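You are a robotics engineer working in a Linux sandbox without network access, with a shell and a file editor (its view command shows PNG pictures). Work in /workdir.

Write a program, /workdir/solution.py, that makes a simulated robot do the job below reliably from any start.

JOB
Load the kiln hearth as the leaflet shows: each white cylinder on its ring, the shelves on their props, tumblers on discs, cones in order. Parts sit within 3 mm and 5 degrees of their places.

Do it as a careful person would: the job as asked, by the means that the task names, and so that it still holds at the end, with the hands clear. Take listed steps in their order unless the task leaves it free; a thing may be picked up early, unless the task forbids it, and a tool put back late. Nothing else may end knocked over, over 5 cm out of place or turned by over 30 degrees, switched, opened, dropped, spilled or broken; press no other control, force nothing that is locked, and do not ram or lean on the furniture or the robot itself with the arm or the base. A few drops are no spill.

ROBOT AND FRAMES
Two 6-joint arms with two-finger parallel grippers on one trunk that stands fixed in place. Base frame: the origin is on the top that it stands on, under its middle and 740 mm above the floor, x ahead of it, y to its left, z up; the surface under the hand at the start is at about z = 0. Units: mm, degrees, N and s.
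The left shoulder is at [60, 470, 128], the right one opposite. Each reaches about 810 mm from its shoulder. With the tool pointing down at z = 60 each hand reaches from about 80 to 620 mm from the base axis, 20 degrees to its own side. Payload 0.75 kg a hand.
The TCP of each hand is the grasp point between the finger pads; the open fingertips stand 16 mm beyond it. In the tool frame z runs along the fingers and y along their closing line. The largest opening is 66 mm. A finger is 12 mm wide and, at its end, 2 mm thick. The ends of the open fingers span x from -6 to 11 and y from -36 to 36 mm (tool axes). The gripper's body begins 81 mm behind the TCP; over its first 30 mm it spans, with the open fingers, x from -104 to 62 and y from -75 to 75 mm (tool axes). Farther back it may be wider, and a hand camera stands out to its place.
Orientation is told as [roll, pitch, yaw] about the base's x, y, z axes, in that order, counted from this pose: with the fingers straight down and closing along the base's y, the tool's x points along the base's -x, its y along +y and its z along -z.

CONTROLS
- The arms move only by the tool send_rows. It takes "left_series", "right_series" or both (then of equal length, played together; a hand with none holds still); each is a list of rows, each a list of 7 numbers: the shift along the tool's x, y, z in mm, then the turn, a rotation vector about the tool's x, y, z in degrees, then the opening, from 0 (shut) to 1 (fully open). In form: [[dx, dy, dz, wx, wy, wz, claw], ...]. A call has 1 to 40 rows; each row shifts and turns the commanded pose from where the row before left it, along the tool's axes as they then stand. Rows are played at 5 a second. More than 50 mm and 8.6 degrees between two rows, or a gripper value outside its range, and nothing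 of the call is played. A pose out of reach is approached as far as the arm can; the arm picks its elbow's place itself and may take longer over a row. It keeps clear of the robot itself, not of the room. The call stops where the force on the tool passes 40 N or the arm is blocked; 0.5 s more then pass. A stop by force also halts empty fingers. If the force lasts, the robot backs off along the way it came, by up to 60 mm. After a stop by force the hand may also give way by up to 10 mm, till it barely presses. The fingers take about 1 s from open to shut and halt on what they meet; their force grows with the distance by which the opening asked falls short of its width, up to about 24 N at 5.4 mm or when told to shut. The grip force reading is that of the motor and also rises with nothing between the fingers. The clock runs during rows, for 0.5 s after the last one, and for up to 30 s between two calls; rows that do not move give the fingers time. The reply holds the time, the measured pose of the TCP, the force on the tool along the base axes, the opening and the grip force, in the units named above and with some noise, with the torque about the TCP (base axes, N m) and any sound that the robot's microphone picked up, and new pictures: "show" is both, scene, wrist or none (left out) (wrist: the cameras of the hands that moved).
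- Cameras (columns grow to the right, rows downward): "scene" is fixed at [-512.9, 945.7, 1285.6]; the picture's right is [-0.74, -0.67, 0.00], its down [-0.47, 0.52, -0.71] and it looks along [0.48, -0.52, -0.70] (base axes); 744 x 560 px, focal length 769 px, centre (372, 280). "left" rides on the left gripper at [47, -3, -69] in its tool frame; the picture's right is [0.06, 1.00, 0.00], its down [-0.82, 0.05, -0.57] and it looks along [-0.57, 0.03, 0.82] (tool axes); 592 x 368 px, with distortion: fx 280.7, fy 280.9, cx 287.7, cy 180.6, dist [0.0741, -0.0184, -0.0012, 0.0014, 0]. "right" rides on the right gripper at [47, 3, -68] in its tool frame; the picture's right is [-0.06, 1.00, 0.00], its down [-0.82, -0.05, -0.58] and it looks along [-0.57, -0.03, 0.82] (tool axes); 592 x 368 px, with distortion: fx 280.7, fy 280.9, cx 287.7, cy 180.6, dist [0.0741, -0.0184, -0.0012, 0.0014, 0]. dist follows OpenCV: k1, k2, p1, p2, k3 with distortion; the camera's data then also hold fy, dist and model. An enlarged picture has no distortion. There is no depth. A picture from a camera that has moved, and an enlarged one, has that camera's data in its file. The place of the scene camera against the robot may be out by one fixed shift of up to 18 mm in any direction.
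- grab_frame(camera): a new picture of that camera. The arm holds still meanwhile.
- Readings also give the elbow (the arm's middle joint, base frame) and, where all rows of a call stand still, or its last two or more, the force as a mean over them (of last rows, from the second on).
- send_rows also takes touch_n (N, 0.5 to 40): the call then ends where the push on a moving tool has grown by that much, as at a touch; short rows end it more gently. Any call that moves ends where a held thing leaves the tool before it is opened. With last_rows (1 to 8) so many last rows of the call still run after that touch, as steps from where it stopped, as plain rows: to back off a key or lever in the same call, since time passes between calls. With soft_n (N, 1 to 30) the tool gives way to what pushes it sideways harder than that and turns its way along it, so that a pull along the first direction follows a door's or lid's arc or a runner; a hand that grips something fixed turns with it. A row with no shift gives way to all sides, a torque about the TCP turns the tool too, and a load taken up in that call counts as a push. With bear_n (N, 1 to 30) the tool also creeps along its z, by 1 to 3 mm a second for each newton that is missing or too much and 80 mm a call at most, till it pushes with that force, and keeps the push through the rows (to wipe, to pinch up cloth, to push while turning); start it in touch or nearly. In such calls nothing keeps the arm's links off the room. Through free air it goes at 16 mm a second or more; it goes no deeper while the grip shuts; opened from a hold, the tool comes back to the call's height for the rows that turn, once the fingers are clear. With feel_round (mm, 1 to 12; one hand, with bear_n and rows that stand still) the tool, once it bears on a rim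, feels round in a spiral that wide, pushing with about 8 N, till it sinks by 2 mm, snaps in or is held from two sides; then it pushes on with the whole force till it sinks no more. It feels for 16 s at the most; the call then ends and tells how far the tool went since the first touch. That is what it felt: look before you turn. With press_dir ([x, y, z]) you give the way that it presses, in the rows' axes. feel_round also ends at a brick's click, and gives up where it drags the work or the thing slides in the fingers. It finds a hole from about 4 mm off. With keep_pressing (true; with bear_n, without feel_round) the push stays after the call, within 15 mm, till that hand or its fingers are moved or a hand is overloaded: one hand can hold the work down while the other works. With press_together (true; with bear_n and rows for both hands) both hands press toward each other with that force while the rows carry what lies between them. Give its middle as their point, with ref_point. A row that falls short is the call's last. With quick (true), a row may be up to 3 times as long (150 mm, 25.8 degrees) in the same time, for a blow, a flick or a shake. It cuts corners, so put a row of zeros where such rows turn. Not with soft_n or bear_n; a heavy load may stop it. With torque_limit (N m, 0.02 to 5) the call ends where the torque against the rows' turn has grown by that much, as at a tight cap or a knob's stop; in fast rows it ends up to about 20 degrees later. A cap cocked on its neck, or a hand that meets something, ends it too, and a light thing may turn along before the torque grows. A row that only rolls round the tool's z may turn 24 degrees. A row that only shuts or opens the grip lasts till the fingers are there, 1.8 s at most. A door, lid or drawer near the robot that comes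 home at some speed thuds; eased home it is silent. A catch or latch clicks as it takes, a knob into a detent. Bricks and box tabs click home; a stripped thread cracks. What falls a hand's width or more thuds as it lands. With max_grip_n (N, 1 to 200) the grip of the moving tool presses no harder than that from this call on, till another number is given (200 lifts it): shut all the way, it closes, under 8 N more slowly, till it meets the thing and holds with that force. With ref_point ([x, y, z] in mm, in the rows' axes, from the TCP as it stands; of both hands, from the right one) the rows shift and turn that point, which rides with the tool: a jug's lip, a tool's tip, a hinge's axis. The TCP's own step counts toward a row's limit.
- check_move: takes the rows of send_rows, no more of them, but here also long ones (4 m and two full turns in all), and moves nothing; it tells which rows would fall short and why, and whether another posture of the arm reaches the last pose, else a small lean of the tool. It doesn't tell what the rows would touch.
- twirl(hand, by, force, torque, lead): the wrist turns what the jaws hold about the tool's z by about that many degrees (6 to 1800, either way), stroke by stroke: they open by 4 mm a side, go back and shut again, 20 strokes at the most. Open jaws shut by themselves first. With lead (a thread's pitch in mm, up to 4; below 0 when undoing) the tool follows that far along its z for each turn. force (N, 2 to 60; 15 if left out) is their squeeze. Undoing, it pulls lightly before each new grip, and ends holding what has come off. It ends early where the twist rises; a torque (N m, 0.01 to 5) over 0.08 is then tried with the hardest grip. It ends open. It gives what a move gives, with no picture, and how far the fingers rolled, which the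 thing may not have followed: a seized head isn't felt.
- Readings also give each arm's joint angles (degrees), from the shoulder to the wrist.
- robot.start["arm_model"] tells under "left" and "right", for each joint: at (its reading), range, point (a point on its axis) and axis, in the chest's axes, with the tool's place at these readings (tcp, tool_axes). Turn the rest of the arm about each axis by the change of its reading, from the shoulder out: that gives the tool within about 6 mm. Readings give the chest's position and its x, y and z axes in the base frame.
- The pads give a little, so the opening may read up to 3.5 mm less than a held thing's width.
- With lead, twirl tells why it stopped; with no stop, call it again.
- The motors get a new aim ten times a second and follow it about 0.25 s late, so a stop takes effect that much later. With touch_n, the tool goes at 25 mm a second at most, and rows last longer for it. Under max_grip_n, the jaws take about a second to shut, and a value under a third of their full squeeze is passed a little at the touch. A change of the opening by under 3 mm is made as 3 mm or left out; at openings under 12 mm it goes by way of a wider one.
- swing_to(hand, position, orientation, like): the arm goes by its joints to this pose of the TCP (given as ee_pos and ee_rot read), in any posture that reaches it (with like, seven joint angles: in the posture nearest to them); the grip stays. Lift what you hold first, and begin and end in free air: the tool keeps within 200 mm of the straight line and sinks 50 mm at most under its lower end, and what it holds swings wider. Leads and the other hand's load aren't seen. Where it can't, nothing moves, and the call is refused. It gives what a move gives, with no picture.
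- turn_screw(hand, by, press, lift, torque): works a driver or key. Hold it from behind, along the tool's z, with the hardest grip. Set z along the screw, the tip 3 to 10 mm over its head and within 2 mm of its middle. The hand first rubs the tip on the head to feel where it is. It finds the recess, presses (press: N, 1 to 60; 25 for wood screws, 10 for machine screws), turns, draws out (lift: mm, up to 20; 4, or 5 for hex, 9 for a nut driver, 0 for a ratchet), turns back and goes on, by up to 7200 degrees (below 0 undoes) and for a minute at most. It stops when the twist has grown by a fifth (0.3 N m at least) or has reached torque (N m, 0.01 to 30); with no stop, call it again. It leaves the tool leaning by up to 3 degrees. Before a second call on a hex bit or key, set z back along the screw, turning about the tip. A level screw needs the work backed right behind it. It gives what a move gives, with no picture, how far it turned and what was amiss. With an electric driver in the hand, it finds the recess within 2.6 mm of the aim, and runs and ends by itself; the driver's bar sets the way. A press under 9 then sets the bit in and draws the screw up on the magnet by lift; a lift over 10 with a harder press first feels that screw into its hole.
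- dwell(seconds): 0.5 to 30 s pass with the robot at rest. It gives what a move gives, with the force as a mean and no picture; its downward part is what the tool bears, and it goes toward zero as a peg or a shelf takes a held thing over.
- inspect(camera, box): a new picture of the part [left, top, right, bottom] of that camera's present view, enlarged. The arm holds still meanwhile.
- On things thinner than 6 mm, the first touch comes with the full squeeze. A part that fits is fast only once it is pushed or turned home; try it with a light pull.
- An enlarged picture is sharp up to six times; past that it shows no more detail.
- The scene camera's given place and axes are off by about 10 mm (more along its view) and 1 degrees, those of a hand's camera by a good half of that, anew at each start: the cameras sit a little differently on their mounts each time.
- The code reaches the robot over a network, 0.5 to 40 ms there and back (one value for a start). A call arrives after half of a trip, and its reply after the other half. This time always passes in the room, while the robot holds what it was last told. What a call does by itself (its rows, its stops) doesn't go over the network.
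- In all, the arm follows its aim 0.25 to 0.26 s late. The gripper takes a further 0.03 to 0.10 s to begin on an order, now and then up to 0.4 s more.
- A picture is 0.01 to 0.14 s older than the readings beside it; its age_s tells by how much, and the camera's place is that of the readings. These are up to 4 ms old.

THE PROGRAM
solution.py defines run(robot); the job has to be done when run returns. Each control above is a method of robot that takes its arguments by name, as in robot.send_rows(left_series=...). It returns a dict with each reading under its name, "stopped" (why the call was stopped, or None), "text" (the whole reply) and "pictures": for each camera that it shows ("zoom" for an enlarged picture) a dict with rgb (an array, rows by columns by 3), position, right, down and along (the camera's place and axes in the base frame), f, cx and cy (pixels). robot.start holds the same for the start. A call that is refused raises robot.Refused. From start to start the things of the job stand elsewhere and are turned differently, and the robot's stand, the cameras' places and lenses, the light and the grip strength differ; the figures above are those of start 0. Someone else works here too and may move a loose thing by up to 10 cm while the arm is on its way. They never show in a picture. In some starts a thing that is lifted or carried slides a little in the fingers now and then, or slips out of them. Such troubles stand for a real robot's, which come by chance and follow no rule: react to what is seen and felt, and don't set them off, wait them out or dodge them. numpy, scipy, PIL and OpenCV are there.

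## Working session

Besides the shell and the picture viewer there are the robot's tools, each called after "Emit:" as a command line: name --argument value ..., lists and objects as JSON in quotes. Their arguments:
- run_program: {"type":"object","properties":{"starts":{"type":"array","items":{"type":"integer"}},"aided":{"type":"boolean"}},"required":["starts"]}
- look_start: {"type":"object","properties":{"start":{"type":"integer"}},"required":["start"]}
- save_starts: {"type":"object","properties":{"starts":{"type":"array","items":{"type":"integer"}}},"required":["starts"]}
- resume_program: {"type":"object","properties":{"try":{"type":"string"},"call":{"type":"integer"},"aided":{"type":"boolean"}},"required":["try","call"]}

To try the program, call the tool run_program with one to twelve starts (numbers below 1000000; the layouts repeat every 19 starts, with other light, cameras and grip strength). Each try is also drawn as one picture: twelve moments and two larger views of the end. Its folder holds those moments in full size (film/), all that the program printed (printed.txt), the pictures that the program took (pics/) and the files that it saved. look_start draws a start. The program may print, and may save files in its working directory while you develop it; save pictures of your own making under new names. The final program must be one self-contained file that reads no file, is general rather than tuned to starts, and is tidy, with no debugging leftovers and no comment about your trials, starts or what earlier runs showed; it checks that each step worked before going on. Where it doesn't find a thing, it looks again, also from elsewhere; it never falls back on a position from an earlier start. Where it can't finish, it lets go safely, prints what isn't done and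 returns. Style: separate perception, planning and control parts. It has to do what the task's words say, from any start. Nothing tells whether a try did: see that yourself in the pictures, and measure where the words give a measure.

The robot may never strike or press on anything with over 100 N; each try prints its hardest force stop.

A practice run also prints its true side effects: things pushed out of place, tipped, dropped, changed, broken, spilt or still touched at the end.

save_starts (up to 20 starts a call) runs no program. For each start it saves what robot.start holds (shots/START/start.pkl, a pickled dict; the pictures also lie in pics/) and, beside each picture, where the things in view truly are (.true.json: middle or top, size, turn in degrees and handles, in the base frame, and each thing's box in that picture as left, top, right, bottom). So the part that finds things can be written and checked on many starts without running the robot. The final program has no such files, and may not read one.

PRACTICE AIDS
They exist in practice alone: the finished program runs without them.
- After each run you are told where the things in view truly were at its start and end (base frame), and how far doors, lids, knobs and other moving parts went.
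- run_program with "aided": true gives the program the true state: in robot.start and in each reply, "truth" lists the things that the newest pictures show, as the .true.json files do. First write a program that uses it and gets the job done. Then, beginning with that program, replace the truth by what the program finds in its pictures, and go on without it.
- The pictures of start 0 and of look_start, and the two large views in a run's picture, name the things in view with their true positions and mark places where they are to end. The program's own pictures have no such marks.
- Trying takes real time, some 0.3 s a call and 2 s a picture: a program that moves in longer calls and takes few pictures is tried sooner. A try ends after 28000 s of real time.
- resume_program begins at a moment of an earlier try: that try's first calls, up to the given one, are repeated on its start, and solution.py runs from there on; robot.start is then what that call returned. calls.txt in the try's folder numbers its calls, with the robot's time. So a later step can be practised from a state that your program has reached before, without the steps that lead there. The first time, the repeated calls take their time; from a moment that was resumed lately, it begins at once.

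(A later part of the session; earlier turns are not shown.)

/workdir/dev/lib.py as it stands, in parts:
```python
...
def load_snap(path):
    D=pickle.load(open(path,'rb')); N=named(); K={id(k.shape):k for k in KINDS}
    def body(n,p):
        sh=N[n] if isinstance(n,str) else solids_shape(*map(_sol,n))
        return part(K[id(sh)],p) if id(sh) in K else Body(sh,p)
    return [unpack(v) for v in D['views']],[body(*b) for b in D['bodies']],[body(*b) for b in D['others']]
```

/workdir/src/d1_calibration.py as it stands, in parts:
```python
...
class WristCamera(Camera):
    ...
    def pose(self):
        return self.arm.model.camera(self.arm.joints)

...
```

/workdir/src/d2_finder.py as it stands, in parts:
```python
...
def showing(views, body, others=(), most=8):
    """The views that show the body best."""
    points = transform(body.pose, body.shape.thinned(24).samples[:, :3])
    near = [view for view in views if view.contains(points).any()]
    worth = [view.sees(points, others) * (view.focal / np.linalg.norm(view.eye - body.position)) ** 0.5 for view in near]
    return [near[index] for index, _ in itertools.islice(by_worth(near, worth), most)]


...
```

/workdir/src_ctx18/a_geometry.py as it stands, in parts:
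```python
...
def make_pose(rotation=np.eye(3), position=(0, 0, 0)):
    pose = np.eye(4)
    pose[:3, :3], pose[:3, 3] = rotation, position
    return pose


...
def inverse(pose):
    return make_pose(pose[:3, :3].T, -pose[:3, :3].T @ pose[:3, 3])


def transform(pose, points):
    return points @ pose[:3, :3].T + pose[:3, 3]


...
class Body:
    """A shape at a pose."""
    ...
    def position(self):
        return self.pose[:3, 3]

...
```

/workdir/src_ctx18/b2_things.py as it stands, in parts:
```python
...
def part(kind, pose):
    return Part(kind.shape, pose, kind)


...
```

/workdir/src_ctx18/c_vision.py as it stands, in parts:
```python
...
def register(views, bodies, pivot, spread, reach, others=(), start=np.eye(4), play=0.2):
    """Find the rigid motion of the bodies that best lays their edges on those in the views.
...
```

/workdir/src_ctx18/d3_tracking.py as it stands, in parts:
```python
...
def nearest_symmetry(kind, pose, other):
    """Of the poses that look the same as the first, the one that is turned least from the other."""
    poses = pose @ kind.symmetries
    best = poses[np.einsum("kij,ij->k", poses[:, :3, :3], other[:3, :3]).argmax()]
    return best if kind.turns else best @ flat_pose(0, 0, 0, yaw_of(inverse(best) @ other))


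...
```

```bash
cd /workdir; sed -n 257,360p runs/062_start395/log.txt | cut -c1-190; ls runs/062_start395/snap | grep -E "^0(4[4-9]|5[0-9])" | grep pkl | tr '\n' ' '; cat dev/snapm.py
```

```text
[439] rear shelf: shelf at [457.99 327.91  22.  ] by left tilt 10 skew 0 cost 1.5 final True to [382.    44.51 121.  ]
[441]    sight [ 0.93  0.4   2.26 -0.01 -0.01 -0.15] sup 0.96 ev 118
[443]      near shelf 0.90/99 [ 0.81 -0.5  -0.65] 0.87/150 [-0.54 -0.39  0.12]
[445]    sight [-0.12  0.55 -0.44  0.   -0.    0.03] sup 0.97 ev 118
[447]    settled after 2 [-0.12 -0.95  0.08 -0.12 -0.13 -0.15]
[449]    sight [ 0.01 -0.01 -0.74 -0.03  0.   -0.  ] sup 0.92 ev 66
[450]    settled after 1 [ 0.29  0.22  0.53 -0.15 -0.12 -0.2 ]
[451]    at grasp [-0.71 -0.03  0.13 -0.02 -0.11 -0.07]
[452]    gap 57.5 of 58.0 [-0.71 -0.03  0.13 -0.02 -0.11 -0.07]
[453]    closed [-0.04  0.09  0.23  0.01 -0.07  0.  ] sup 0.87 ev 56
[455]    held steady 0.87/56 moved 0.87/56 [ 0.01 -0.02 -0.05  0.01 -0.05 -0.03] 
[458]    held steady 0.70/45 moved 0.72/46 [ 0.01  0.08 -0.02 -0.03 -0.09 -0.03] 
[459]    witness right
[462]    drift [-0.61 -0.99 -0.31  0.32  0.05 -0.18] sup 0.69 ev 195 scene [ 0.06 -0.06 -0.1 ] 0.69/461
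[462]    held steady 0.72/47 moved 0.73/47 [ 0.01  0.05 -0.04 -0.03 -0.05 -0.05] 
[462]    afar [-0.25 -1.51 -1.25  0.07  0.07 -0.2 ] 0.88/119
[466]    drift [ 0.14 -0.13  0.58 -0.09 -0.35  0.16] sup 0.80 ev 208 scene [-0.18  0.1   0.22] 0.70/228
[466]    held steady 0.40/26 moved 0.72/47 [ 0.22 -0.04 -1.23  0.02  0.06 -0.22] TAKEN
[466]    afar [-0.06 -0.97 -0.14 -0.09 -0.41 -0.13] 0.73/120
[470]    settled after 3 [-0.01  0.14 -0.22  0.18 -0.    0.05]
[471]    lowered [-0.    0.17  2.56] [ 0.53 -0.56  1.97 -0.02 -0.11  0.08] [ 8.  -9.4  1.4]
[474]    drift [ 0.09  0.38 -0.    0.02  0.02 -0.  ] sup 0.80 ev 206 scene [-0.35  0.02  0.3 ] 0.70/196
[474]    held steady 0.63/42 moved 0.71/47 [ 0.05 -0.15 -0.28  0.06 -0.02 -0.1 ] 
[474]    afar [ 0.02  0.01  0.17 -0.06 -0.02 -0.07] 0.67/112
[474]    at goal [ 0.49 -0.3   2.11 -0.05 -0.15  0.04]
[479]    drift [ 0.07  0.05 -0.31 -0.08  0.07 -0.03] sup 0.70 ev 460 scene [-0.36  0.19  0.26] 0.72/213
[479]    sight [ 0.47 -0.52  0.85 -0.14 -0.02  0.06] sup 0.61 ev 174
[480] RESULT rear shelf 0.7 mm 0.1 deg
[480] CHECKPOINT t=654 cpu=142 mem=273
[480] front shelf: shelf at [369.74 327.31  22.  ] by left tilt 0 skew 0 cost 1.2 final True to [296.    44.83 121.  ]
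[482]    sight [-0.28 -1.12  2.03  0.02 -0.01  0.04] sup 0.96 ev 110
[484]    sight [-0.06 -0.51 -0.41  0.01 -0.    0.01] sup 0.97 ev 112
[484]    settled after 0 [ 0.03  0.51  1.1  -0.21  0.01  0.1 ]
[486]    sight [ 0.06  0.22 -0.8   0.03 -0.02 -0.03] sup 0.86 ev 97
[488]    settled after 2 [ 0.56  0.13 -0.25 -0.13 -0.08  0.  ]
[489]    at grasp [ 0.18  0.08 -1.05 -0.02  0.01 -0.17]
[490]    gap 57.5 of 58.0 [ 0.18  0.08 -1.05 -0.02  0.01 -0.07]
[491]    closed [ 0.18 -0.35  0.16  0.06 -0.03 -0.09] sup 0.86 ev 97
[493]    held steady 0.81/91 moved 0.81/92 [ 0.33 -0.02  0.02 -0.22 -0.11 -0.01] 
[496]    held steady 0.88/99 moved 0.89/101 [ 0.58  0.05 -0.11  0.12 -0.06  0.02] 
[497]    witness right
[500]    drift [-1.04  1.62 -0.3   0.48 -0.25  0.15] sup 0.86 ev 83 scene [-0.17  0.16  0.16] 0.67/361
[500]    held steady 0.90/98 moved 0.92/98 [ 0.51  0.04 -0.11  0.08 -0.05  0.  ] 
[500]    afar [ 0.04 -1.43 -1.14  0.08 -0.36  0.03] 0.83/119
[504]    drift [-1.04  0.85  2.12  0.09  0.28 -0.05] sup 0.49 ev 111 scene [-0.58  0.66 -0.04] 0.64/182
[504]    held steady 0.39/45 moved 0.88/99 [ 2.83 -0.09 -1.26  0.26 -0.32  0.06] TAKEN
[504]    afar [-0.67 -1.18  1.41  0.67  0.59 -0.1 ] 0.62/102
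[510]    settled after 5 [-0.59  0.42 -0.27  0.03  0.16 -0.01]
[511]    lowered [-0.6   0.43  2.54] [ 0.64 -0.16  2.19 -0.06 -0.15 -0.  ] [ 0.8 -2.5 -1.9]
[514]    drift [-0.16 -0.18  0.29  0.08  0.17  0.1 ] sup 0.48 ev 108 scene [-0.4   0.58  0.39] 0.67/149
[514]    held steady 0.46/51 moved 0.89/101 [ 0.33  0.68  1.42 -0.42 -0.58 -0.18] TAKEN
[514]    afar [-1.01 -0.65  1.61  0.54  0.25  0.  ] 0.68/112
[514]    at goal [ 0.31 -0.01  1.95 -0.2  -0.51  0.03]
[519]    drift [ 1.03 -0.59 -0.3   0.13  0.4  -0.01] sup 0.48 ev 245 scene [-0.66  0.36  0.84] 0.63/159
[519]    sight [ 0.87 -0.25  0.34 -0.19  0.08 -0.01] sup 0.71 ev 201
[520] RESULT front shelf 0.9 mm 0.0 deg
[532]   check narrow cylinder 1.51 sup 0.68/40
[532]   check wide cylinder 0.18 sup 0.66/42
[532]   check medium cylinder 0.21 sup 0.56/52
[532]   check rear right prop 0.13 sup 0.71/67
[532]   check front right prop 0.38 sup 0.76/85
[532]   check rear left prop 0.20 sup 0.71/43
[532]   check front left prop 0.22 sup 0.80/94
[532]   check rear shelf 1.20 sup 0.71/475
[532]   check front shelf 0.25 sup 0.64/378
[544]   check rear shelf 1.22 sup 0.73/418
[544] FAULT rear shelf 1.22
[544] CHECKPOINT t=739 cpu=150 mem=273
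[544] rear shelf: shelf at [381.56  48.15 121.  ] by left tilt 15 skew 0 cost 1.7 final True to [382.    44.51 121.  ]
[546]    sight [ 0.22 -0.39  0.75  0.02 -0.01 -0.25] sup 0.67 ev 87
[548]    sight [ 0.23 -1.09  1.22 -0.04 -0.01  0.18] sup 0.85 ev 103
[549]    settled after 1 [ 0.25 -0.51  0.24  0.09 -0.11  0.01]
[551]    sight [-0.21  0.   -0.83  0.01 -0.    0.02] sup 0.74 ev 46
[552]    settled after 1 [-0.1   0.31  0.23 -0.18 -0.04  0.15]
[553]    at grasp [ 0.22  0.28 -1.95  0.1   0.16  0.02]
[554]    gap 57.5 of 58.0 [ 0.11  0.58 -1.66  0.2   0.17  0.02]
[555]    closed [ 0.03 -0.11 -0.12 -0.01  0.03  0.03] sup 0.80 ev 47
[557]    held steady 0.83/49 moved 0.83/49 [ 0.01  0.   -0.03  0.   -0.15 -0.04] 
[558]    witness right
[561]    drift [0.72 0.11 0.95 0.08 0.22 0.13] sup 0.83 ev 110 scene [ 0.13  0.16 -0.1 ] 0.69/406
[561]    held steady 0.83/49 moved 0.84/49 [ 0.01 -0.   -0.02  0.   -0.1  -0.01] 
[561]    afar [ 0.63 -0.61  0.38  0.07 -0.16  0.08] 0.83/113
[565]    drift [-0.77 -0.15 -0.54 -0.05 -0.24  0.01] sup 0.82 ev 158 scene [-0.22  0.38 -0.12] 0.74/203
[565]    held steady 0.25/15 moved 0.80/47 [-0.68  0.65  0.21 -0.18 -0.04  0.04] TAKEN
[565]    afar [ 0.22 -0.19  0.06 -0.25 -0.01 -0.02] 0.73/116
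[569]    settled after 3 [-0.2   0.37 -0.71  0.05  0.   -0.25]
[570]    lowered [-0.21  0.38  2.09] [ 0.85 -0.11  1.36 -0.02 -0.09  0.29] [ 1.6 -1.2 -2.1]
[573]    drift [ 0.11 -0.31 -0.38 -0.06 -0.09 -0.07] sup 0.83 ev 185 scene [-0.2   0.22 -0.05] 0.75/180
[573]    held steady 0.68/40 moved 0.78/46 [-0.2   0.2   0.04 -0.   -0.05  0.  ] 
[573]    afar [-0.13 -0.22 -0.2  -0.27 -0.16 -0.04] 0.70/115
[573]    at goal [ 0.72 -0.2   1.24 -0.19 -0.21  0.27]
[578]    drift [0.91 0.5  0.61 0.01 0.36 0.2 ] sup 0.79 ev 385 scene [-0.53 -0.05 -0.09] 0.75/194
[578]    sight [ 0.28  1.16 -0.19  0.11 -0.04  0.15] sup 0.66 ev 191
[579] RESULT rear shelf 1.2 mm 0.2 deg
[591]   check narrow cylinder 0.34 sup 0.70/35
[591]   check wide cylinder 0.30 sup 0.60/91
[591]   check medium cylinder 0.02 sup 0.60/52
[591]   check rear right prop 0.13 sup 0.71/103
[591]   check front right prop 0.42 sup 0.87/69
[591]   check rear left prop 0.14 sup 0.65/48
[591]   check front left prop 0.23 sup 0.91/66
[591]   check rear shelf 0.44 sup 0.63/470
[591]   check front shelf 0.22 sup 0.63/401
[591] CHECKPOINT t=796 cpu=156 mem=273
0441_sight.pkl 0445_sight.pkl 0449_sight.pkl 0453_closed.pkl 0455_held.pkl 0458_held.pkl 0462_drift.pkl 0462_held.pkl 0466_drift.pkl 0466_held.pkl 0474_drift.pkl 0474_held.pkl 0479_drift.pkl 0479_sight.pkl 0482_sight.pkl 0484_sight.pkl 0486_sight.pkl 0491_closed.pkl 0493_held.pkl 0496_held.pkl 0500_drift.pkl 0500_held.pkl 0504_drift.pkl 0504_held.pkl 0514_drift.pkl 0514_held.pkl 0519_drift.pkl 0519_sight.pkl 0532_review.pkl 0544_review.pkl 0546_sight.pkl 0548_sight.pkl 0551_sight.pkl 0555_closed.pkl 0557_held.pkl 0561_drift.pkl 0561_held.pkl 0565_drift.pkl 0565_held.pkl 0573_drift.pkl 0573_held.pkl 0578_drift.pkl 0578_sight.pkl 0591_review.pkl 0593_sight.pkl 0597_sight.pkl import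 sys,cv2,numpy as np
run=sys.argv[1]; names=sys.argv[2:]
ims=[]
for n in names:
    im=cv2.imread(f'/workdir/runs/{run}/snap/{n}.jpg')
    h,w=im.shape[:2]; s=min(480/w,400/h); im=cv2.resize(im,None,fx=s,fy=s)
    c=np.zeros((400,480,3),np.uint8); c[:im.shape[0],:im.shape[1]]=im
    cv2.putText(c,n,(4,16),0,0.55,(0,255,255),1); ims.append(c)
while len(ims)%3: ims.append(np.zeros((400,480,3),np.uint8))
cv2.imwrite('/workdir/pics/m.png',np.vstack([np.hstack(ims[i:i+3]) for i in range(0,len(ims),3)]))
```

```bash
cd /workdir; ls runs/062_start395/snap | grep -E "^(0591|0573|0578|0561)" | tr '\n' ' '; python dev/snapm.py 062_start395 0561_drift1 0573_drift1 0573_drift0 0578_sight0 0578_sight1 0573_held0
```

```text
0561_drift.pkl 0561_drift0.jpg 0561_drift1.jpg 0561_held.pkl 0561_held0.jpg 0573_drift.pkl 0573_drift0.jpg 0573_drift1.jpg 0573_held.pkl 0573_held0.jpg 0578_drift.pkl 0578_drift0.jpg 0578_drift1.jpg 0578_sight.pkl 0578_sight0.jpg 0578_sight1.jpg 0591_review.pkl 0591_review0.jpg 0591_review1.jpg 0591_review2.jpg 0591_review3.jpg 0591_review4.jpg 0591_review5.jpg 0591_review6.jpg 0591_review7.jpg 
```

View /workdir/pics/m.png

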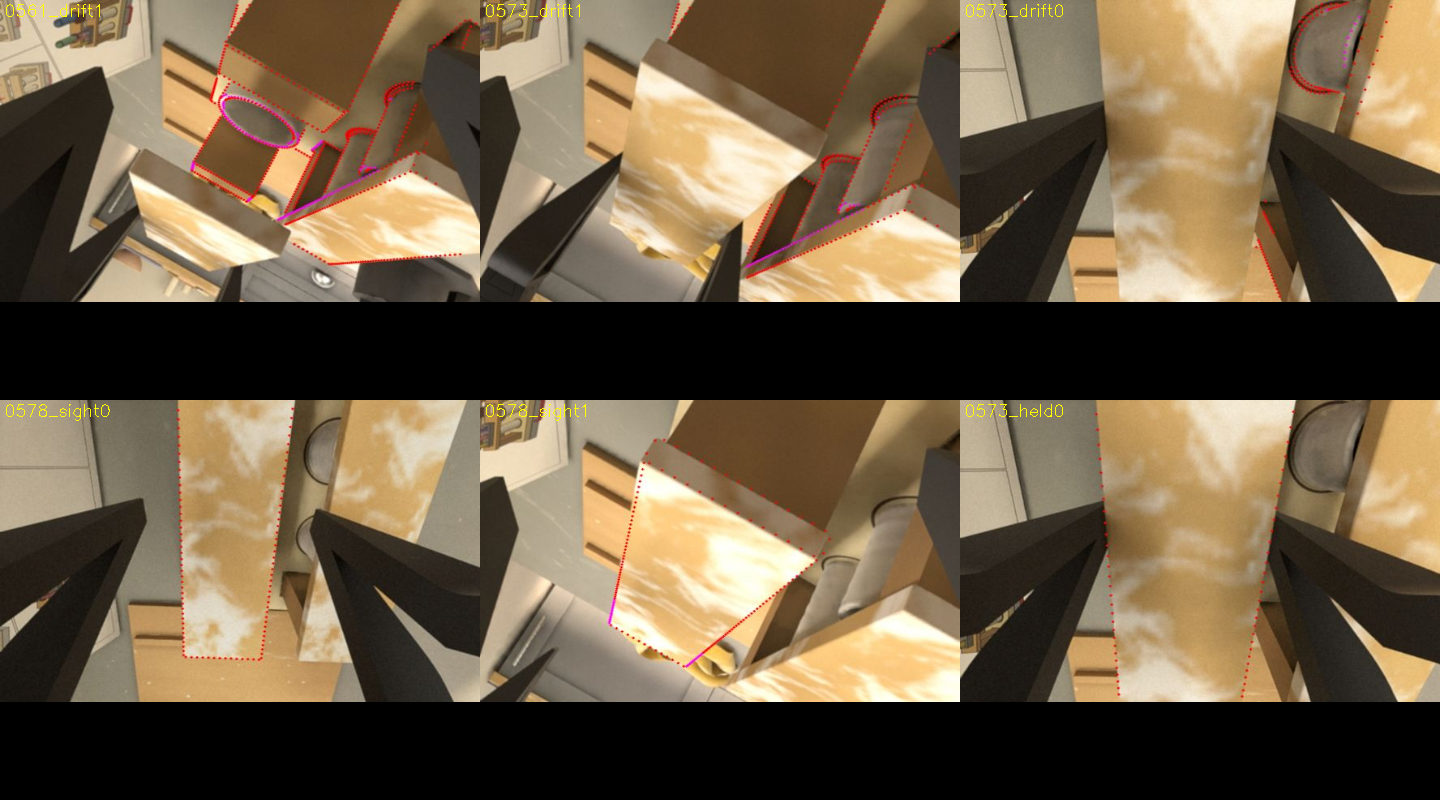

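```bash
cd /workdir; python - <<'EOF'
import cv2,numpy as np
ims=[cv2.imread(f'/workdir/runs/062_start395/snap/0591_review{i}.jpg') for i in range(8)]
print(ims[0].shape)
def big(a): return np.hstack([np.vstack(a[:2]),np.vstack(a[2:])])
cv2.imwrite('pics/m.png',np.vstack([big(ims[:4]),big(ims[4:])]))
EOF
```

```text
(373, 592, 3)
```

View /workdir/pics/m.png

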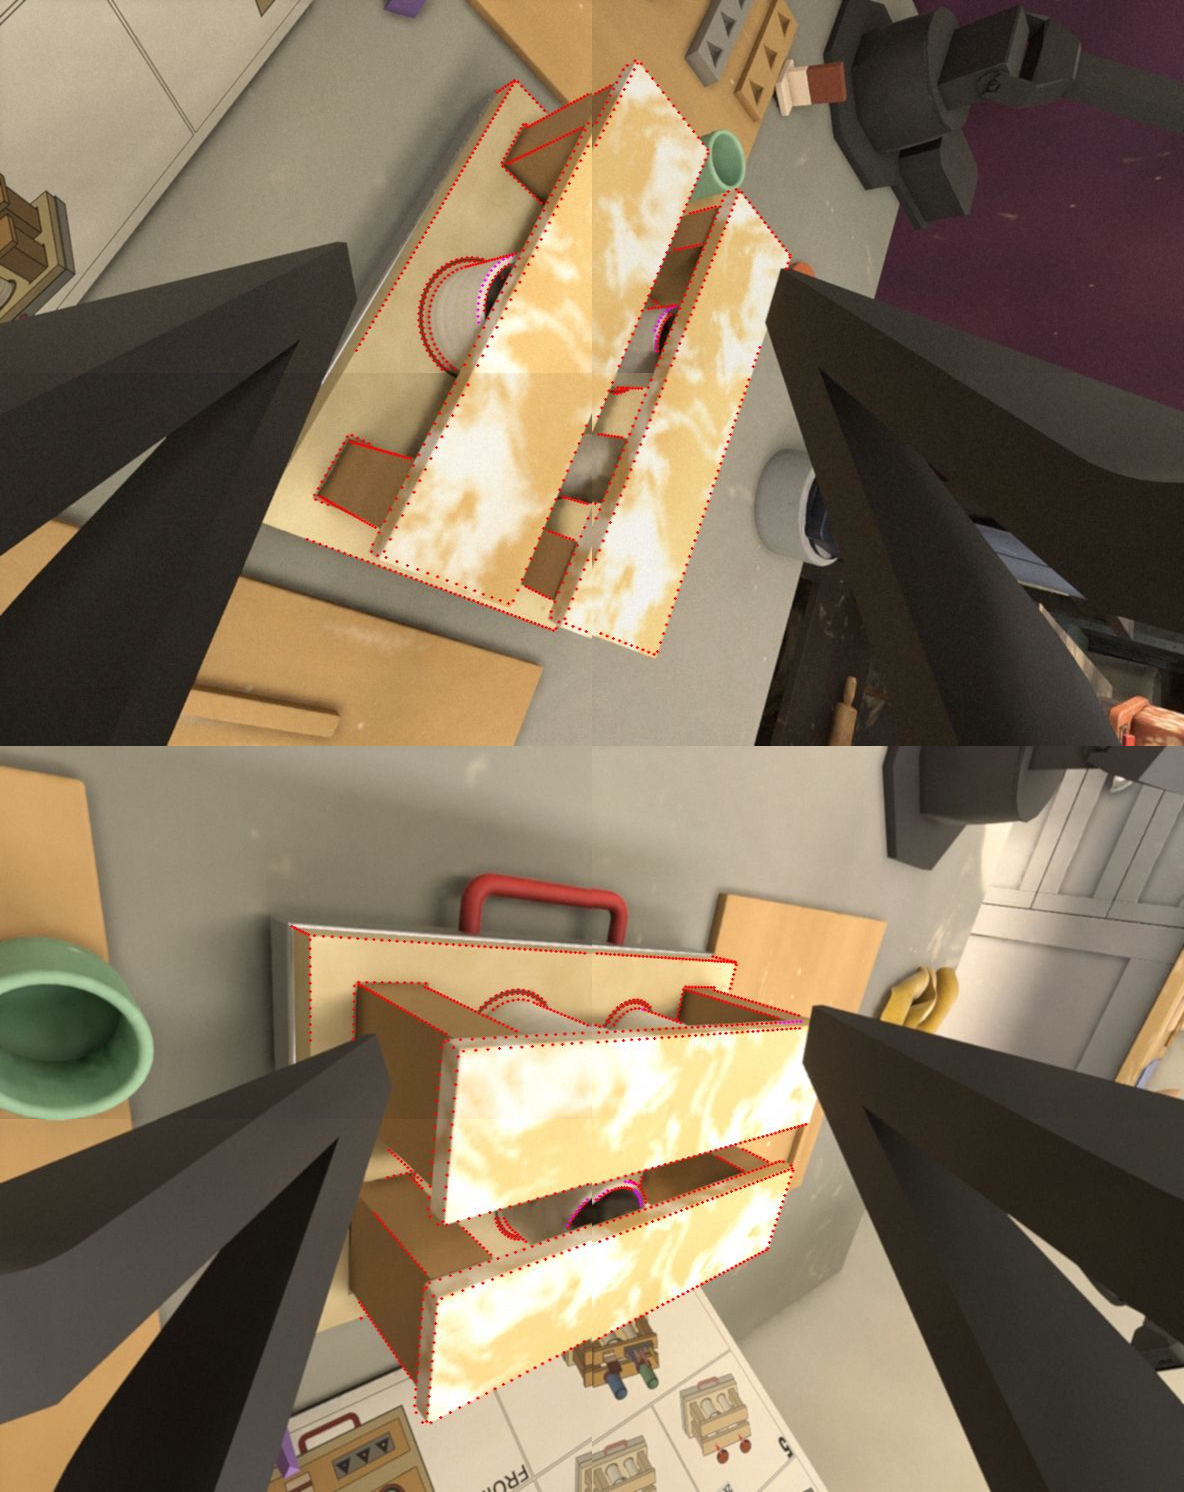

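```bash
cd /workdir/dev; cat > y3.py <<'EOF'
from lib import *
import os
def profile(V,th,others,slides):
    out=[]
    for s in slides:
        b=Body(th.shape,th.pose@make_pose(position=s*Y))
        f=register(V,[b],b.position,(1,0.03,0.03,0.03,0.03,0.5),1.0,others,play=0.25); out.append(f.merit)
    return np.array(out)
slides=np.arange(-9,9.1,1)
for pat in sys.argv[1:]:
  for p in sorted(glob.glob(f'/workdir/runs/{pat}/snap/*_review.pkl')):
    V,B,_=load_snap(p); H=B[0]
    for th in B:
        if isinstance(th,Part) and th.kind is SHELF:
            oth=[b for b in B if b is not th]; loc=transform(inverse(H.pose),th.position)
            th=part(SHELF,nearest_symmetry(SHELF,th.pose,H.pose)); th.pose=th.pose@make_pose(position=-loc[1]*Y)
            m=profile(showing(V,th,oth),th,oth,slides)
            print(p.split('runs/')[1][:13],os.path.basename(p)[:4],f'x{loc[0]:4.0f} had y {loc[1]:5.1f} best {slides[m.argmax()]:3.0f} ',' '.join(f'{v:3.0f}' for v in m-m.min()))
EOF
python y3.py '062_start395' '062_start1053' '062_start318' '062_start1098'
```

```text
062_start395/ 0532 x  43 had y  -0.5 best   4    6  11   8   2   1   5  33  26   6   0  21  36 128 134  67  31  29   2  19
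062_start395/ 0532 x -42 had y  -0.2 best   1    5   1   0  12  26  38  10   9  18  64  92  68  29  14   6  19  14   8   4
062_start395/ 0544 x  43 had y   3.6 best   4    0   4   1   0   4  10  11   8  14  24  42  59 103 140  50  25  32  21  22
062_start395/ 0544 x -42 had y   0.4 best   2   17   8  12  13  11   6  18  21  30  61 133 150  27  10  44  25  11   3   0
062_start395/ 0591 x -42 had y   0.4 best   1    0   1   0   1  30  31   9   4  11  75  88  70  16   8   7   7  19   3   3
062_start395/ 0591 x  43 had y   1.2 best   1    5  10   6   4  24  23  18   3   7  33 118 101  48  62  21   8  24   4   0
062_start395/ 0894 x -42 had y   0.4 best   1    3   5   1   0  17  23  14  11  17  43 106  71  39   1   0   4  19   5   6
062_start395/ 0894 x  43 had y   1.3 best   1    0   0   5   5  11  38  32  18  20  32 101  76  45  29  20  30  29  19  27
062_start395/ 0906 x -43 had y   1.3 best   2    6   4   1  19   9  15   0   9  21  34  76  77  20   7   2   1   4  12  12
062_start395/ 0906 x  43 had y   1.6 best   2    5   2   0  33  22  41   0  10  10  10  71 109  42   8  11   9  42  28  47
062_start395/ 1084 x -43 had y   1.3 best   2   12  11   9   8  21  28  14  17  14  28  90  91  29  16   7  27  19  36   0
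062_start395/ 1084 x  43 had y   1.6 best   7    5   0   3   2   7   5   5   8  17  21  17  45  32  21  32  39 118  50  24
062_start395/ 1096 x -43 had y   1.6 best   2    8   5   4   6  15  23   9  14  12  23  83  87  33  11   3   7  32  29   0
062_start395/ 1096 x  43 had y   1.5 best   7    2   0   1   4   6   6   7  12  15  22  15  49  40  33  40  51 113  56  39
062_start395/ 1364 x -43 had y   1.6 best   2   10   9  11  10   9  22  18  34  19  35  86  90  26  16  31  20   0   1   1
062_start395/ 1364 x  43 had y   1.5 best   7    3   1   2   0   0   5   4   2   9   9   9  30  31  34  26  32 123  79  30
062_start395/ 1376 x -43 had y   1.4 best   2    6   5   3   5  23  19   3  10  16  25  71  81  36   8   6   0  29  19  23
062_start395/ 1376 x  43 had y   1.5 best   7    3   0   3   1   2   4  18   9   8  38  50  30   8  18  20  24 128  64  22
062_start1053 0521 x  43 had y  -0.7 best   2    6   4   2   5   8   0  30  35  26  18  47 133  81  17  11  25  54   0   2
062_start1053 0521 x -43 had y  -1.5 best  -1    0   5  38  22  40  27  64 144 157  67  12  57  67  22  13  23   9   3   0
062_start1053 0533 x  43 had y   2.3 best   2    5  11   2   4   0   2   4  18  23  21  48 138 123  86  36  14  32  42  11
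062_start1053 0533 x -44 had y  -1.3 best  -1   18   9   8   6  11  28  33  72  89  42  41   8   6   1   1   2   0   1   0
062_start1053 0630 x -44 had y  -1.3 best  -1    3   2  37  15  29  13  45 116 147  55  19   9  23   7   5   2   1   4   0
062_start1053 0630 x  42 had y  -0.8 best   4    3   6   6   0   1   6   6  26  23  25   9  13  46 121  45   8   9  12  26
062_start1053 0642 x -44 had y  -1.5 best  -1   41  37  33  25  21  43  31 118 150  78  23  13   7   8  40  17  26   0   4
062_start1053 0642 x  43 had y   4.4 best   4    1   0   8   1   5   5  26   5   7   5  29  28  73 137  71  37  11   0   1
062_start1053 0730 x -44 had y  -1.5 best  -1    8   4  22  19  44   5  24 106 167  68  26  15  14  16   3   5   4   2   0
062_start1053 0730 x  43 had y  -2.6 best   3    6   1   4   4   0   2  22  20  22  10  13  63 128  20  11  15  12  23   7
062_start1053 1109 x -43 had y  -1.2 best  -1   21  31  32  41  56  27  40 115 121  61  23  24  26  48  40  22   0   7   0
062_start1053 1109 x  44 had y   2.8 best   2    1   1   3   2   0   4  15  31  23   7  16  97  74  31  18  20  24  11  19
062_start1053 1254 x -44 had y  -1.4 best  -1   11  25  21  44  36  32  34 105 117  45  15  29  10  37  28  15   0   5   4
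062_start1053 1254 x  44 had y   2.4 best   2    7   3   7   7   0   7   2  24  33   4  13  91  67  27  16  28  11  10  12
062_start1053 1266 x -44 had y  -1.4 best  -1    2   0   3  14  27  40  25  57 123  49  27  24  14   6   8   5   7   6   8
062_start1053 1266 x  43 had y   2.3 best   3    8   5  12   7   5   2   2  14  30   5  24  61 105  49  24  24  13   0  15
062_start1053 1308 x -44 had y  -1.4 best  -1   13  15  14  31  40  41  31  79 130  50  14  50  39   6   2   1   3   5   0
062_start1053 1308 x  43 had y   2.3 best   3   13  11  11   9   5  10   5  18  52  10  10  94 101  34  21  49  27   0   2
062_start1053 1320 x -44 had y  -1.3 best  -1   11   4   5  20  33  39  21  64  96  19   6  45  29   3   0   3   3   3   0
062_start1053 1320 x  44 had y   2.6 best   3    0   3   6   2   3   6  10  10  13  20  34  41  45  44  34  24  19  19  18
062_start1053 1375 x -44 had y  -1.3 best  -1   11  20  21  23  26  50  29 103 128  44  15  29  10  38  28  17   0   7   2
062_start1053 1375 x  44 had y   2.6 best   2    0   3   6   6   6   4   7  12  30   6  12  76  61  26  15  23   6   7   9
062_start318/ 0586 x  43 had y   0.1 best   4    0   3   3   0   1   3  24  18  22   2   4  15  37 129  81  28  15   5   2
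062_start318/ 0586 x -43 had y   2.0 best   1    0   5  11  35  23  21  10  10  13  77  86  21  17  17  13  21  25  17  15
062_start318/ 0598 x  43 had y   4.1 best   4    0   4   5   1   2   2  30   9  22   5   5  22  68 143  87  64  33   8   1
062_start318/ 0598 x -43 had y   0.6 best   0    2   0   4  22  40  11   6   9  36 113  80  34   7   6  37  35  15   7   4
062_start318/ 0852 x -43 had y   0.6 best   0    0   6  10  18  25  12   9   9  56  85  69  29   8   8  12  24   4   6   8
062_start318/ 0852 x  42 had y   2.0 best   1   11   3  11  26  25  34  10   8  20  61 135  88  49  23  22  27  20   5   0
062_start318/ 1166 x -42 had y   0.2 best   1    4  14   6  17  22  46  14  13  22  80  86  54  14  29  30  48   3  12   0
062_start318/ 1166 x  43 had y   0.9 best   1    3   0   5   9  25  24  39  17  14  19 123  74  39  12  35  40  27   5   9
062_start318/ 1342 x -42 had y   0.5 best   1   12  12  15  12  23  25  34  13  15  63  81  52  11  16  45  37   0   0   3
062_start318/ 1342 x  43 had y   1.5 best   1    1   0   4   7   5  32  50  16   8  20 122  76  30  11  36  34  23   4   6
062_start1098 0595 x  43 had y   0.3 best   2   10   9   6   0  28  14  30   2   4  28  62 145  88  33  30  33  12  23   7
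062_start1098 0595 x -43 had y   1.0 best   3    3   0   6   9  19  31  42  16  16  26  55  78 134  36  27  23  12  29  13
062_start1098 0607 x  43 had y   2.0 best   2    8   9   3  32  31  28   0   7  23  41  95 144 128  69  27  13  10   7  44
062_start1098 0607 x -43 had y   2.8 best   3    6   4   2  28  11  45   0   2  14  24  45 111 119  61  13   3   2   0  24
062_start1098 0691 x  43 had y   2.0 best   2   12  10   0   0  24  18  34   5  12  29  46 135  98  36  26  38  11  25   8
062_start1098 0691 x -43 had y   1.8 best   3    9   0   5   5  23  16  42  20  19  32  69  93 109  29  18  26  16  26  12
062_start1098 0703 x  43 had y   2.2 best   2    9  10   2   0  40  17  30   5  15  31  84 154 107  48  26  12  17  30  42
062_start1098 0703 x -42 had y   2.5 best   2   13  10   6  10  32  35  25   9  20  28  71 112  99  37   6   5   0  18  32
062_start1098 1073 x  43 had y   1.9 best   2    5   0   2   2   7   6  30  43  24  19  43 113 105  47  19  23  54  31  10
062_start1098 1073 x -42 had y   2.5 best   2    6   1   0   6   9  15  33  46  27  23  58 103  94  54  28  21  51  24  12
062_start1098 1231 x  43 had y   2.6 best   2    4   0   4   4   7   4  21  43  38  20  39 110 102  55  18  24  43  27  14
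062_start1098 1231 x -42 had y   2.3 best   3    5   6   0   4   4   2  26  17  49  13  40  87  98  48  21  17  36  19  26
```

```bash
cd /workdir/dev; cat > y4.py <<'EOF'
from lib import *
import os
def profile(V,th,others,slides):
    out=[]
    for s in slides:
        b=Body(th.shape,th.pose@make_pose(position=s*Y))
        f=register(V,[b],b.position,(1,0.03,0.03,0.03,0.03,0.5),1.0,others,play=0.25); out.append(f.merit)
    return np.array(out)
slides=np.arange(-9,9.1,1)
for pat in sys.argv[1:]:
 for d in sorted(glob.glob(f'/workdir/runs/{pat}')):
  out=[]
  for p in sorted(glob.glob(f'{d}/snap/*_review.pkl')):
    try: V,B,_=load_snap(p)
    except Exception: continue
    H=B[0]; row=[]
    for th in sorted([b for b in B if isinstance(b,Part) and b.kind is SHELF],key=lambda b:-b.position[0]):
        oth=[b for b in B if b is not th]; loc=transform(inverse(H.pose),th.position)
        th=part(SHELF,nearest_symmetry(SHELF,th.pose,H.pose)); th.pose=th.pose@make_pose(position=-loc[1]*Y)
        m=profile(showing(V,th,oth),th,oth,slides); s=slides[m.argmax()]; sec=m[np.abs(slides-s)>2.5].max()-np.median(m)
        row.append(f'{loc[1]:.1f}>{s:.0f}({m.max()-np.median(m):.0f}/{sec:.0f})'+('!!' if abs(loc[1]-s)>2 else ''))
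    if row: out.append(os.path.basename(p)[:4]+' '+' '.join(row))
  print(d.split('runs/')[1],' | '.join(out),flush=True)
EOF
python y4.py '056*' > /tmp/a.txt & python y4.py '052*' > /tmp/b.txt; wait; cat /tmp/a.txt /tmp/b.txt | cut -c1-330; sed -n '/^\[906\] CHECK/,/^\[1084\]/p' ../runs/062_start395/log.txt | grep -v "settled\|near\|sight" | cut -c1-170 | head -130 | grep -v "held steady"
```

```text
056_start380 0620 0.4>0(91/17) -0.0>0(123/21) | 0891 0.1>1(98/23) -0.1>0(80/18) | 1065 0.2>1(91/24) 0.3>0(86/17)
056_start381 0521 0.1>0(117/15) -0.1>0(108/17) | 0711 -0.3>0(103/20) -0.1>0(126/22) | 0810 -0.4>0(100/14) -0.3>0(80/22) | 0983 -0.5>0(80/18) -0.4>0(80/27)
056_start382 0508 0.5>1(123/32) 0.5>1(93/20) | 0590 0.4>1(139/12) 0.5>1(92/32)
056_start383 0513 0.2>0(129/19) 0.0>-1(47/21) | 0818 0.1>0(125/24) -1.5>0(77/16) | 1013 0.2>0(122/28) -0.5>0(90/41) | 1025 0.2>1(78/14) -0.4>0(79/11) | 1073 0.2>0(108/14) -0.4>0(70/32)
056_start385 
056_start390 0499 -0.4>0(95/26) 0.2>0(122/19) | 0901 -0.4>-1(60/22) 0.0>1(67/29) | 0917 -0.0>0(87/11) -0.1>0(74/20) | 0938 -0.4>0(76/8) 0.1>0(69/33) | 0954 -0.4>0(73/11) 0.1>1(68/32) | 0970 0.0>0(82/20) 0.1>0(73/25) | 1016 0.1>0(82/16) 0.1>1(71/37) | 1061 -0.1>0(85/16) 0.2>0(81/16) | 1108 -0.3>0(68/14) 0.2>0(79/35) | 1185 0.1>0(
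056_start392 0487 0.9>0(97/21) -0.6>-1(63/22) | 0737 0.2>1(105/16) -1.0>0(117/29) | 0939 0.6>1(104/35) -0.3>0(82/31)
056_start393 0548 -0.6>0(93/3) -0.1>-1(53/18) | 0849 -0.5>0(113/21) -1.5>-1(79/26) | 0997 -0.3>0(98/12) -0.6>0(69/21)
056_start394 0525 -0.5>-1(106/21) 0.3>-1(72/18) | 0830 -0.4>-1(110/17) -0.6>0(97/19) | 0982 -0.5>-1(111/26) 0.2>0(74/35) | 0994 -1.2>-1(66/18) 0.1>0(77/25) | 1037 -1.2>-1(108/21) 0.1>0(35/14)
056_start395 0573 1.5>1(127/31) | 0698 1.2>1(123/27) | 0933 1.5>1(131/25) -2.4>-2(72/12) | 1257 1.4>1(82/12) -1.5>-1(81/18) | 1407 1.2>1(78/23) -1.4>-1(101/18) | 1419 1.2>1(53/30) -1.2>-1(64/13) | 1461 1.2>1(96/30) -1.2>-1(88/29)
056_start396 0498 0.9>0(80/18) 0.9>0(53/23) | 0735 0.1>1(81/37) -0.5>0(69/19) | 0887 0.2>1(91/17) 0.4>1(76/18) | 0899 0.3>1(83/17) 0.5>1(84/21) | 0939 0.3>0(115/16) 0.5>0(79/29)
056_start397 0545 -0.4>-1(114/14) -0.1>0(33/25) | 0860 -1.2>-1(89/37) -1.3>0(70/19) | 1056 -0.9>0(89/26) -0.2>0(100/37)
052_start333 0490 0.4>1(103/21) -0.0>0(65/21) | 0795 0.7>1(103/9) -0.5>0(72/14) | 0844 0.6>1(108/9) 0.2>0(69/34) | 0953 0.6>1(95/23) 0.2>0(73/36) | 0998 0.5>1(99/22) 0.0>0(70/32) | 1122 0.6>1(88/6) 0.2>0(70/35) | 1339 0.5>1(112/31) 0.8>0(71/22) | 1351 1.0>1(104/35) 0.4>0(75/17) | 1386 1.0>1(111/25) 0.4>0(67/20)
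052_start337 0526 -0.0>-1(96/48) 0.2>0(72/17) | 0738 -0.8>0(151/29) -0.0>1(87/27) | 0893 0.0>0(99/14) 0.6>1(121/31) | 0981 0.3>0(100/16) 0.8>1(77/39) | 0993 0.3>0(79/13) 0.4>1(97/20) | 1260 0.3>0(115/22) 0.4>1(88/36)
052_start342 0595 0.2>0(78/9) -0.3>0(116/24) | 0724 0.0>0(117/14) -0.1>0(113/22) | 0930 0.3>0(84/25) 0.3>0(90/31) | 0977 0.2>0(100/33) 0.1>0(88/28) | 1123 0.3>0(90/36) 0.2>0(86/28)
052_start345 0513 -0.2>0(93/11) -0.7>-1(44/21) | 0643 -0.3>0(137/24) -1.7>-1(113/23) | 0731 -0.2>0(125/16) -0.7>-1(128/38) | 0886 -0.4>0(121/24) -0.7>-1(116/43) | 0933 -0.3>0(113/25) -0.7>-1(101/33) | 1187 -0.5>0(91/22) -0.9>-1(92/28)
052_start349 0501 -0.6>-1(130/9) 0.2>0(47/44) | 0741 -0.9>0(74/17) -1.5>0(66/17) | 0753 -0.1>-1(58/4) 1.2>0(64/7) | 0798 -0.1>0(71/17) 1.2>0(59/13) | 0810 -0.1>0(95/19) 2.1>0(82/12)!! | 0897 -0.1>-1(88/12) 2.1>0(63/15)!! | 1031 -0.7>0(84/15) -0.2>0(79/20) | 1142 -0.2>0(65/17) 0.3>0(77/23)
052_start355 0674 0.1>1(69/14) 1.8>1(53/13) | 0794 0.6>-1(29/3) 0.3>1(111/20) | 0806 0.6>0(33/8) 1.0>1(80/44) | 1180 0.3>0(73/19) 1.0>1(102/21) | 1445 -0.4>0(69/21) 0.9>1(105/14) | 2122 -0.4>0(96/21) 0.9>1(97/11) | 2156 -0.5>0(103/15) 1.0>1(88/18)
[906] CHECKPOINT t=1204 cpu=183 mem=273
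[906] yellow cone: yellow cone at [ 348.38 -389.36   39.  ] by right tilt 40 skew 0 cost 7.9 final True to [296.5  118.08 161.  ]
[916]    at grasp [-0.16 -0.39 -0.64  0.02 -0.19  0.16]
[917]    gap 7.8 of 8.2 [-0.05 -0.5  -0.64  0.18 -0.3   0.34]
[918]    closed [ 0.12  0.17  0.04  0.15 -0.02 -0.2 ] sup 0.93 ev 29
[923]    witness left
[926]    drift [-0.44  2.12  0.63 -0.68 -0.3  -0.12] sup 0.84 ev 174 scene [-0.16  0.41  0.1 ] 0.69/481
[926]    plaque [-0.01  0.03 -0.01  0.    0.    0.03] 0.74/58
[926]    afar [-0.87  0.49 -0.23 -0.07 -0.27  0.1 ] 0.68/45
[930]    drift [ 0.05 -0.39 -0.44  0.06 -0.15 -0.02] sup 0.89 ev 180 scene [0.02 0.1  0.08] 0.62/357
[930]    plaque [ 0.01  0.03 -0.01  0.    0.    0.1 ] 0.81/59
[930]    afar [-0.38  0.62 -1.43  0.01 -0.41  0.09] 0.75/57
[934]    drift [ 0.12 -0.17 -0.17  0.19  0.06  0.  ] sup 0.86 ev 179 scene [ 0.03 -0.13 -0.38] 0.61/297
[934]    plaque [ 0.03 -0.08 -0.03  0.01  0.   -0.02] 0.80/57
[934]    afar [-0.32  0.58 -0.83  0.08 -0.51  0.05] 0.82/63
[942]    lowered [-0.12 -0.12 13.53] [ 0.24 -1.5   0.72 -0.3   0.03 -0.05] [-2.1 -2.4 -3.9]
[945]    drift [-0.38 -0.29  1.33 -0.08  0.2   0.05] sup 0.71 ev 147 scene [ 0.37 -1.8  -0.58] 0.55/206
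[945]    plaque [ 0.23 -0.77 -0.02  0.    0.   -1.84] 0.43/25
[945]    afar [-1.26  0.9  -0.78  0.22 -0.1   0.06] 0.74/43
[945]    at goal [-0.67 -0.9   0.65 -0.19  0.51 -0.44]
[950]    drift [ 0.27  0.31  1.03 -0.03 -0.38 -0.15] sup 0.62 ev 221 scene [ 0.67 -1.69 -0.66] 0.57/203
[950]    plaque [-0.05 -1.63 -0.04 -0.    0.   -0.28] 0.57/149
[951] RESULT yellow cone 0.3 mm 0.2 deg
[951] CHECKPOINT t=1258 cpu=188 mem=273
[951] pink cone: pink cone at [ 352.61 -475.66   30.  ] by right tilt 30 skew 0 cost 3.3 final True to [296.31  82.42 160.92]
[962]    at grasp [ 0.07 -0.21 -1.3   0.    0.32  0.  ]
[963]    gap 9.8 of 9.8 [ 0.06 -0.21 -1.21 -0.04  0.23 -0.  ]
[964]    closed [ 0.05 -0.43 -0.01 -0.22  0.06  0.04] sup 0.79 ev 23
[969]    witness left
[972]    drift [ 0.31 -0.07 -1.03  0.38 -0.04 -0.07] sup 0.66 ev 346 scene [-0.16  0.17 -0.05] 0.67/414
[972]    plaque [ 0.16  0.02  0.01  0.    0.   -0.25] 0.63/80
[972]    afar [ 0.7  -0.11 -0.4   0.24  0.04  0.01] 0.81/62
[976]    drift [-0.29 -0.16  0.4   0.09 -0.    0.07] sup 0.69 ev 322 scene [-0.21  0.35  0.04] 0.65/364
[976]    plaque [ 0.19  0.19  0.    0.    0.   -0.14] 0.65/76
[976]    afar [ 0.37 -0.08 -1.45 -0.05 -0.28  0.09] 0.79/60
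[980]    drift [-0.16  0.21  0.21 -0.13 -0.07 -0.02] sup 0.70 ev 296 scene [0.01 0.47 0.24] 0.66/318
[980]    plaque [ 0.08  0.3  -0.    0.    0.    0.08] 0.65/61
[980]    afar [-0.22  0.22  0.23  0.14  0.14  0.05] 0.84/63
[984]    in the way [ 0.66  1.04 14.84  0.3  -0.05 -0.09]
[987]    drift [-0.06 -0.24  0.26 -0.06 -0.04 -0.04] sup 0.69 ev 250 scene [0.06 0.38 0.21] 0.66/288
[987]    plaque [-0.01 -0.04 -0.01  0.    0.   -0.07] 0.70/64
[987]    afar [-0.14  0.05  0.1  -0.1  -0.05  0.04] 0.80/61
[987]    at goal [ 0.59  1.1  15.    0.29 -0.05  0.09]
[992]    witness left
[995]    drift [ 0.31  0.29 -0.24  0.06  0.14  0.04] sup 0.67 ev 340 scene [-0.07  0.25  0.12] 0.68/411
[995]    plaque [ 0.03 -0.03 -0.01  0.   -0.   -0.09] 0.66/69
[995]    afar [ 0.32 -0.03 -1.43  0.1  -0.06  0.03] 0.79/59
[999]    drift [-0.25 -0.14  0.37 -0.01 -0.13  0.01] sup 0.68 ev 251 scene [0.02 0.26 0.17] 0.66/320
[999]    plaque [-0.02  0.01 -0.01  0.    0.   -0.02] 0.71/77
[999]    afar [-0.24  0.22  0.22  0.1   0.03  0.05] 0.79/59
[1003]    drift [ 0.09  0.08  0.03 -0.22 -0.04 -0.01] sup 0.70 ev 242 scene [0.09 0.29 0.32] 0.67/282
[1003]    plaque [-0.07  0.2  -0.    0.    0.    0.03] 0.70/64
[1003]    afar [-0.19  0.04 -0.08 -0.26 -0.16  0.05] 0.80/61
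[1014]    lowered [-0.49 -0.59 12.05] [-0.43  0.67  0.86  0.17 -0.   -0.03] [1.1 1.6 0.8]
[1017]    drift [-0.1  -0.24 -0.49 -0.21  0.11 -0.27] sup 0.70 ev 220 scene [0.12 0.21 0.18] 0.65/234
[1017]    plaque [ 0.08  0.08  0.03 -0.   -0.    0.07] 0.71/74
[1017]    afar [-0.34  0.16 -1.79 -0.24 -0.1   0.08] 0.81/51
[1017]    at goal [-0.66 -0.03  0.64  0.05  0.53  0.25]
[1022]    drift [ 0.13 -0.11  0.32  0.37  0.05  0.28] sup 0.68 ev 466 scene [0.21 0.35 0.17] 0.67/253
[1022]    plaque [ 0.03  0.04 -0.01 -0.    0.   -0.01] 0.63/146
[1023] RESULT pink cone 0.4 mm 0.5 deg
[1023] CHECKPOINT t=1348 cpu=194 mem=273
[1023] purple cone: purple cone at [488.85 -95.1   30.  ] by right tilt 30 skew 0 cost 5.7 final True to [296.29  49.18 160.9 ]
[1035]    at grasp [ 2.99  1.9   9.71  1.45 -0.64 -0.82]
[1036]    gap 7.7 of 9.8 [ 3.2   1.96 10.17  1.31 -0.88 -0.78]
[1037]    closed [-0.22 -0.56 -0.45  2.83  0.02  2.72] sup 0.83 ev 69
[1044]    witness left
[1047]    drift [0. 0. 0. 0. 0. 0.] sup 0.44 ev 332 scene [1.1  0.77 1.65] 0.59/356
[1047]    plaque [-0.    0.73  0.01 -0.    0.   -0.3 ] 0.74/66
[1047]    afar [-0.2  -0.85  0.24 -0.41  0.08 -0.05] 0.86/54
[1051]    drift [-0.05 -0.16  0.58  0.1  -0.03  0.03] sup 0.54 ev 402 scene [0.82 0.31 1.05] 0.59/220
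[1051]    plaque [-0.04 -0.26 -0.01 -0.   -0.    0.11] 0.81/147
[1051]    afar [-0.   -0.19  0.24 -0.23 -0.18 -0.12] 0.79/49
[1055]    drift [ 0.12  0.48 -0.28 -0.14 -0.12  0.06] sup 0.57 ev 391 scene [0.78 0.09 0.74] 0.61/201
[1055]    plaque [ 0.01 -0.12  0.03 -0.    0.   -0.  ] 0.79/137
[1055]    afar [-0.12  0.42  0.01 -0.77 -0.09 -0.02] 0.82/51
[1062]    lowered [-0.71  0.62 10.19] [-1.02  0.15  0.16  0.07  0.26 -0.12] [-3.1 -5.1 -3.6]
[1065]    drift [-1.05 -0.83  0.11  0.36 -0.04 -0.51] sup 0.57 ev 406 scene [-0.16  0.57  1.45] 0.50/154
[1065]    plaque [ 0.08 -0.05  0.05 -0.    0.   -0.15] 0.86/162
[1065]    afar [-0.12  0.15 -0.17 -0.88 -0.14 -0.03] 0.90/43
[1065]    at goal [ 0.01  0.21 -0.13 -0.5   0.59  0.6 ]
[1070]    drift [-0.47  0.45 -0.46 -0.07  0.03 -0.07] sup 0.49 ev 384 scene [-0.39  0.23  0.65] 0.48/188
[1070]    plaque [ 0.12 -0.04  0.05 -0.    0.    0.04] 0.80/132
[1071] RESULT purple cone 0.3 mm 0.7 deg
[1084]   check narrow cylinder 0.43 sup 0.00/0
```

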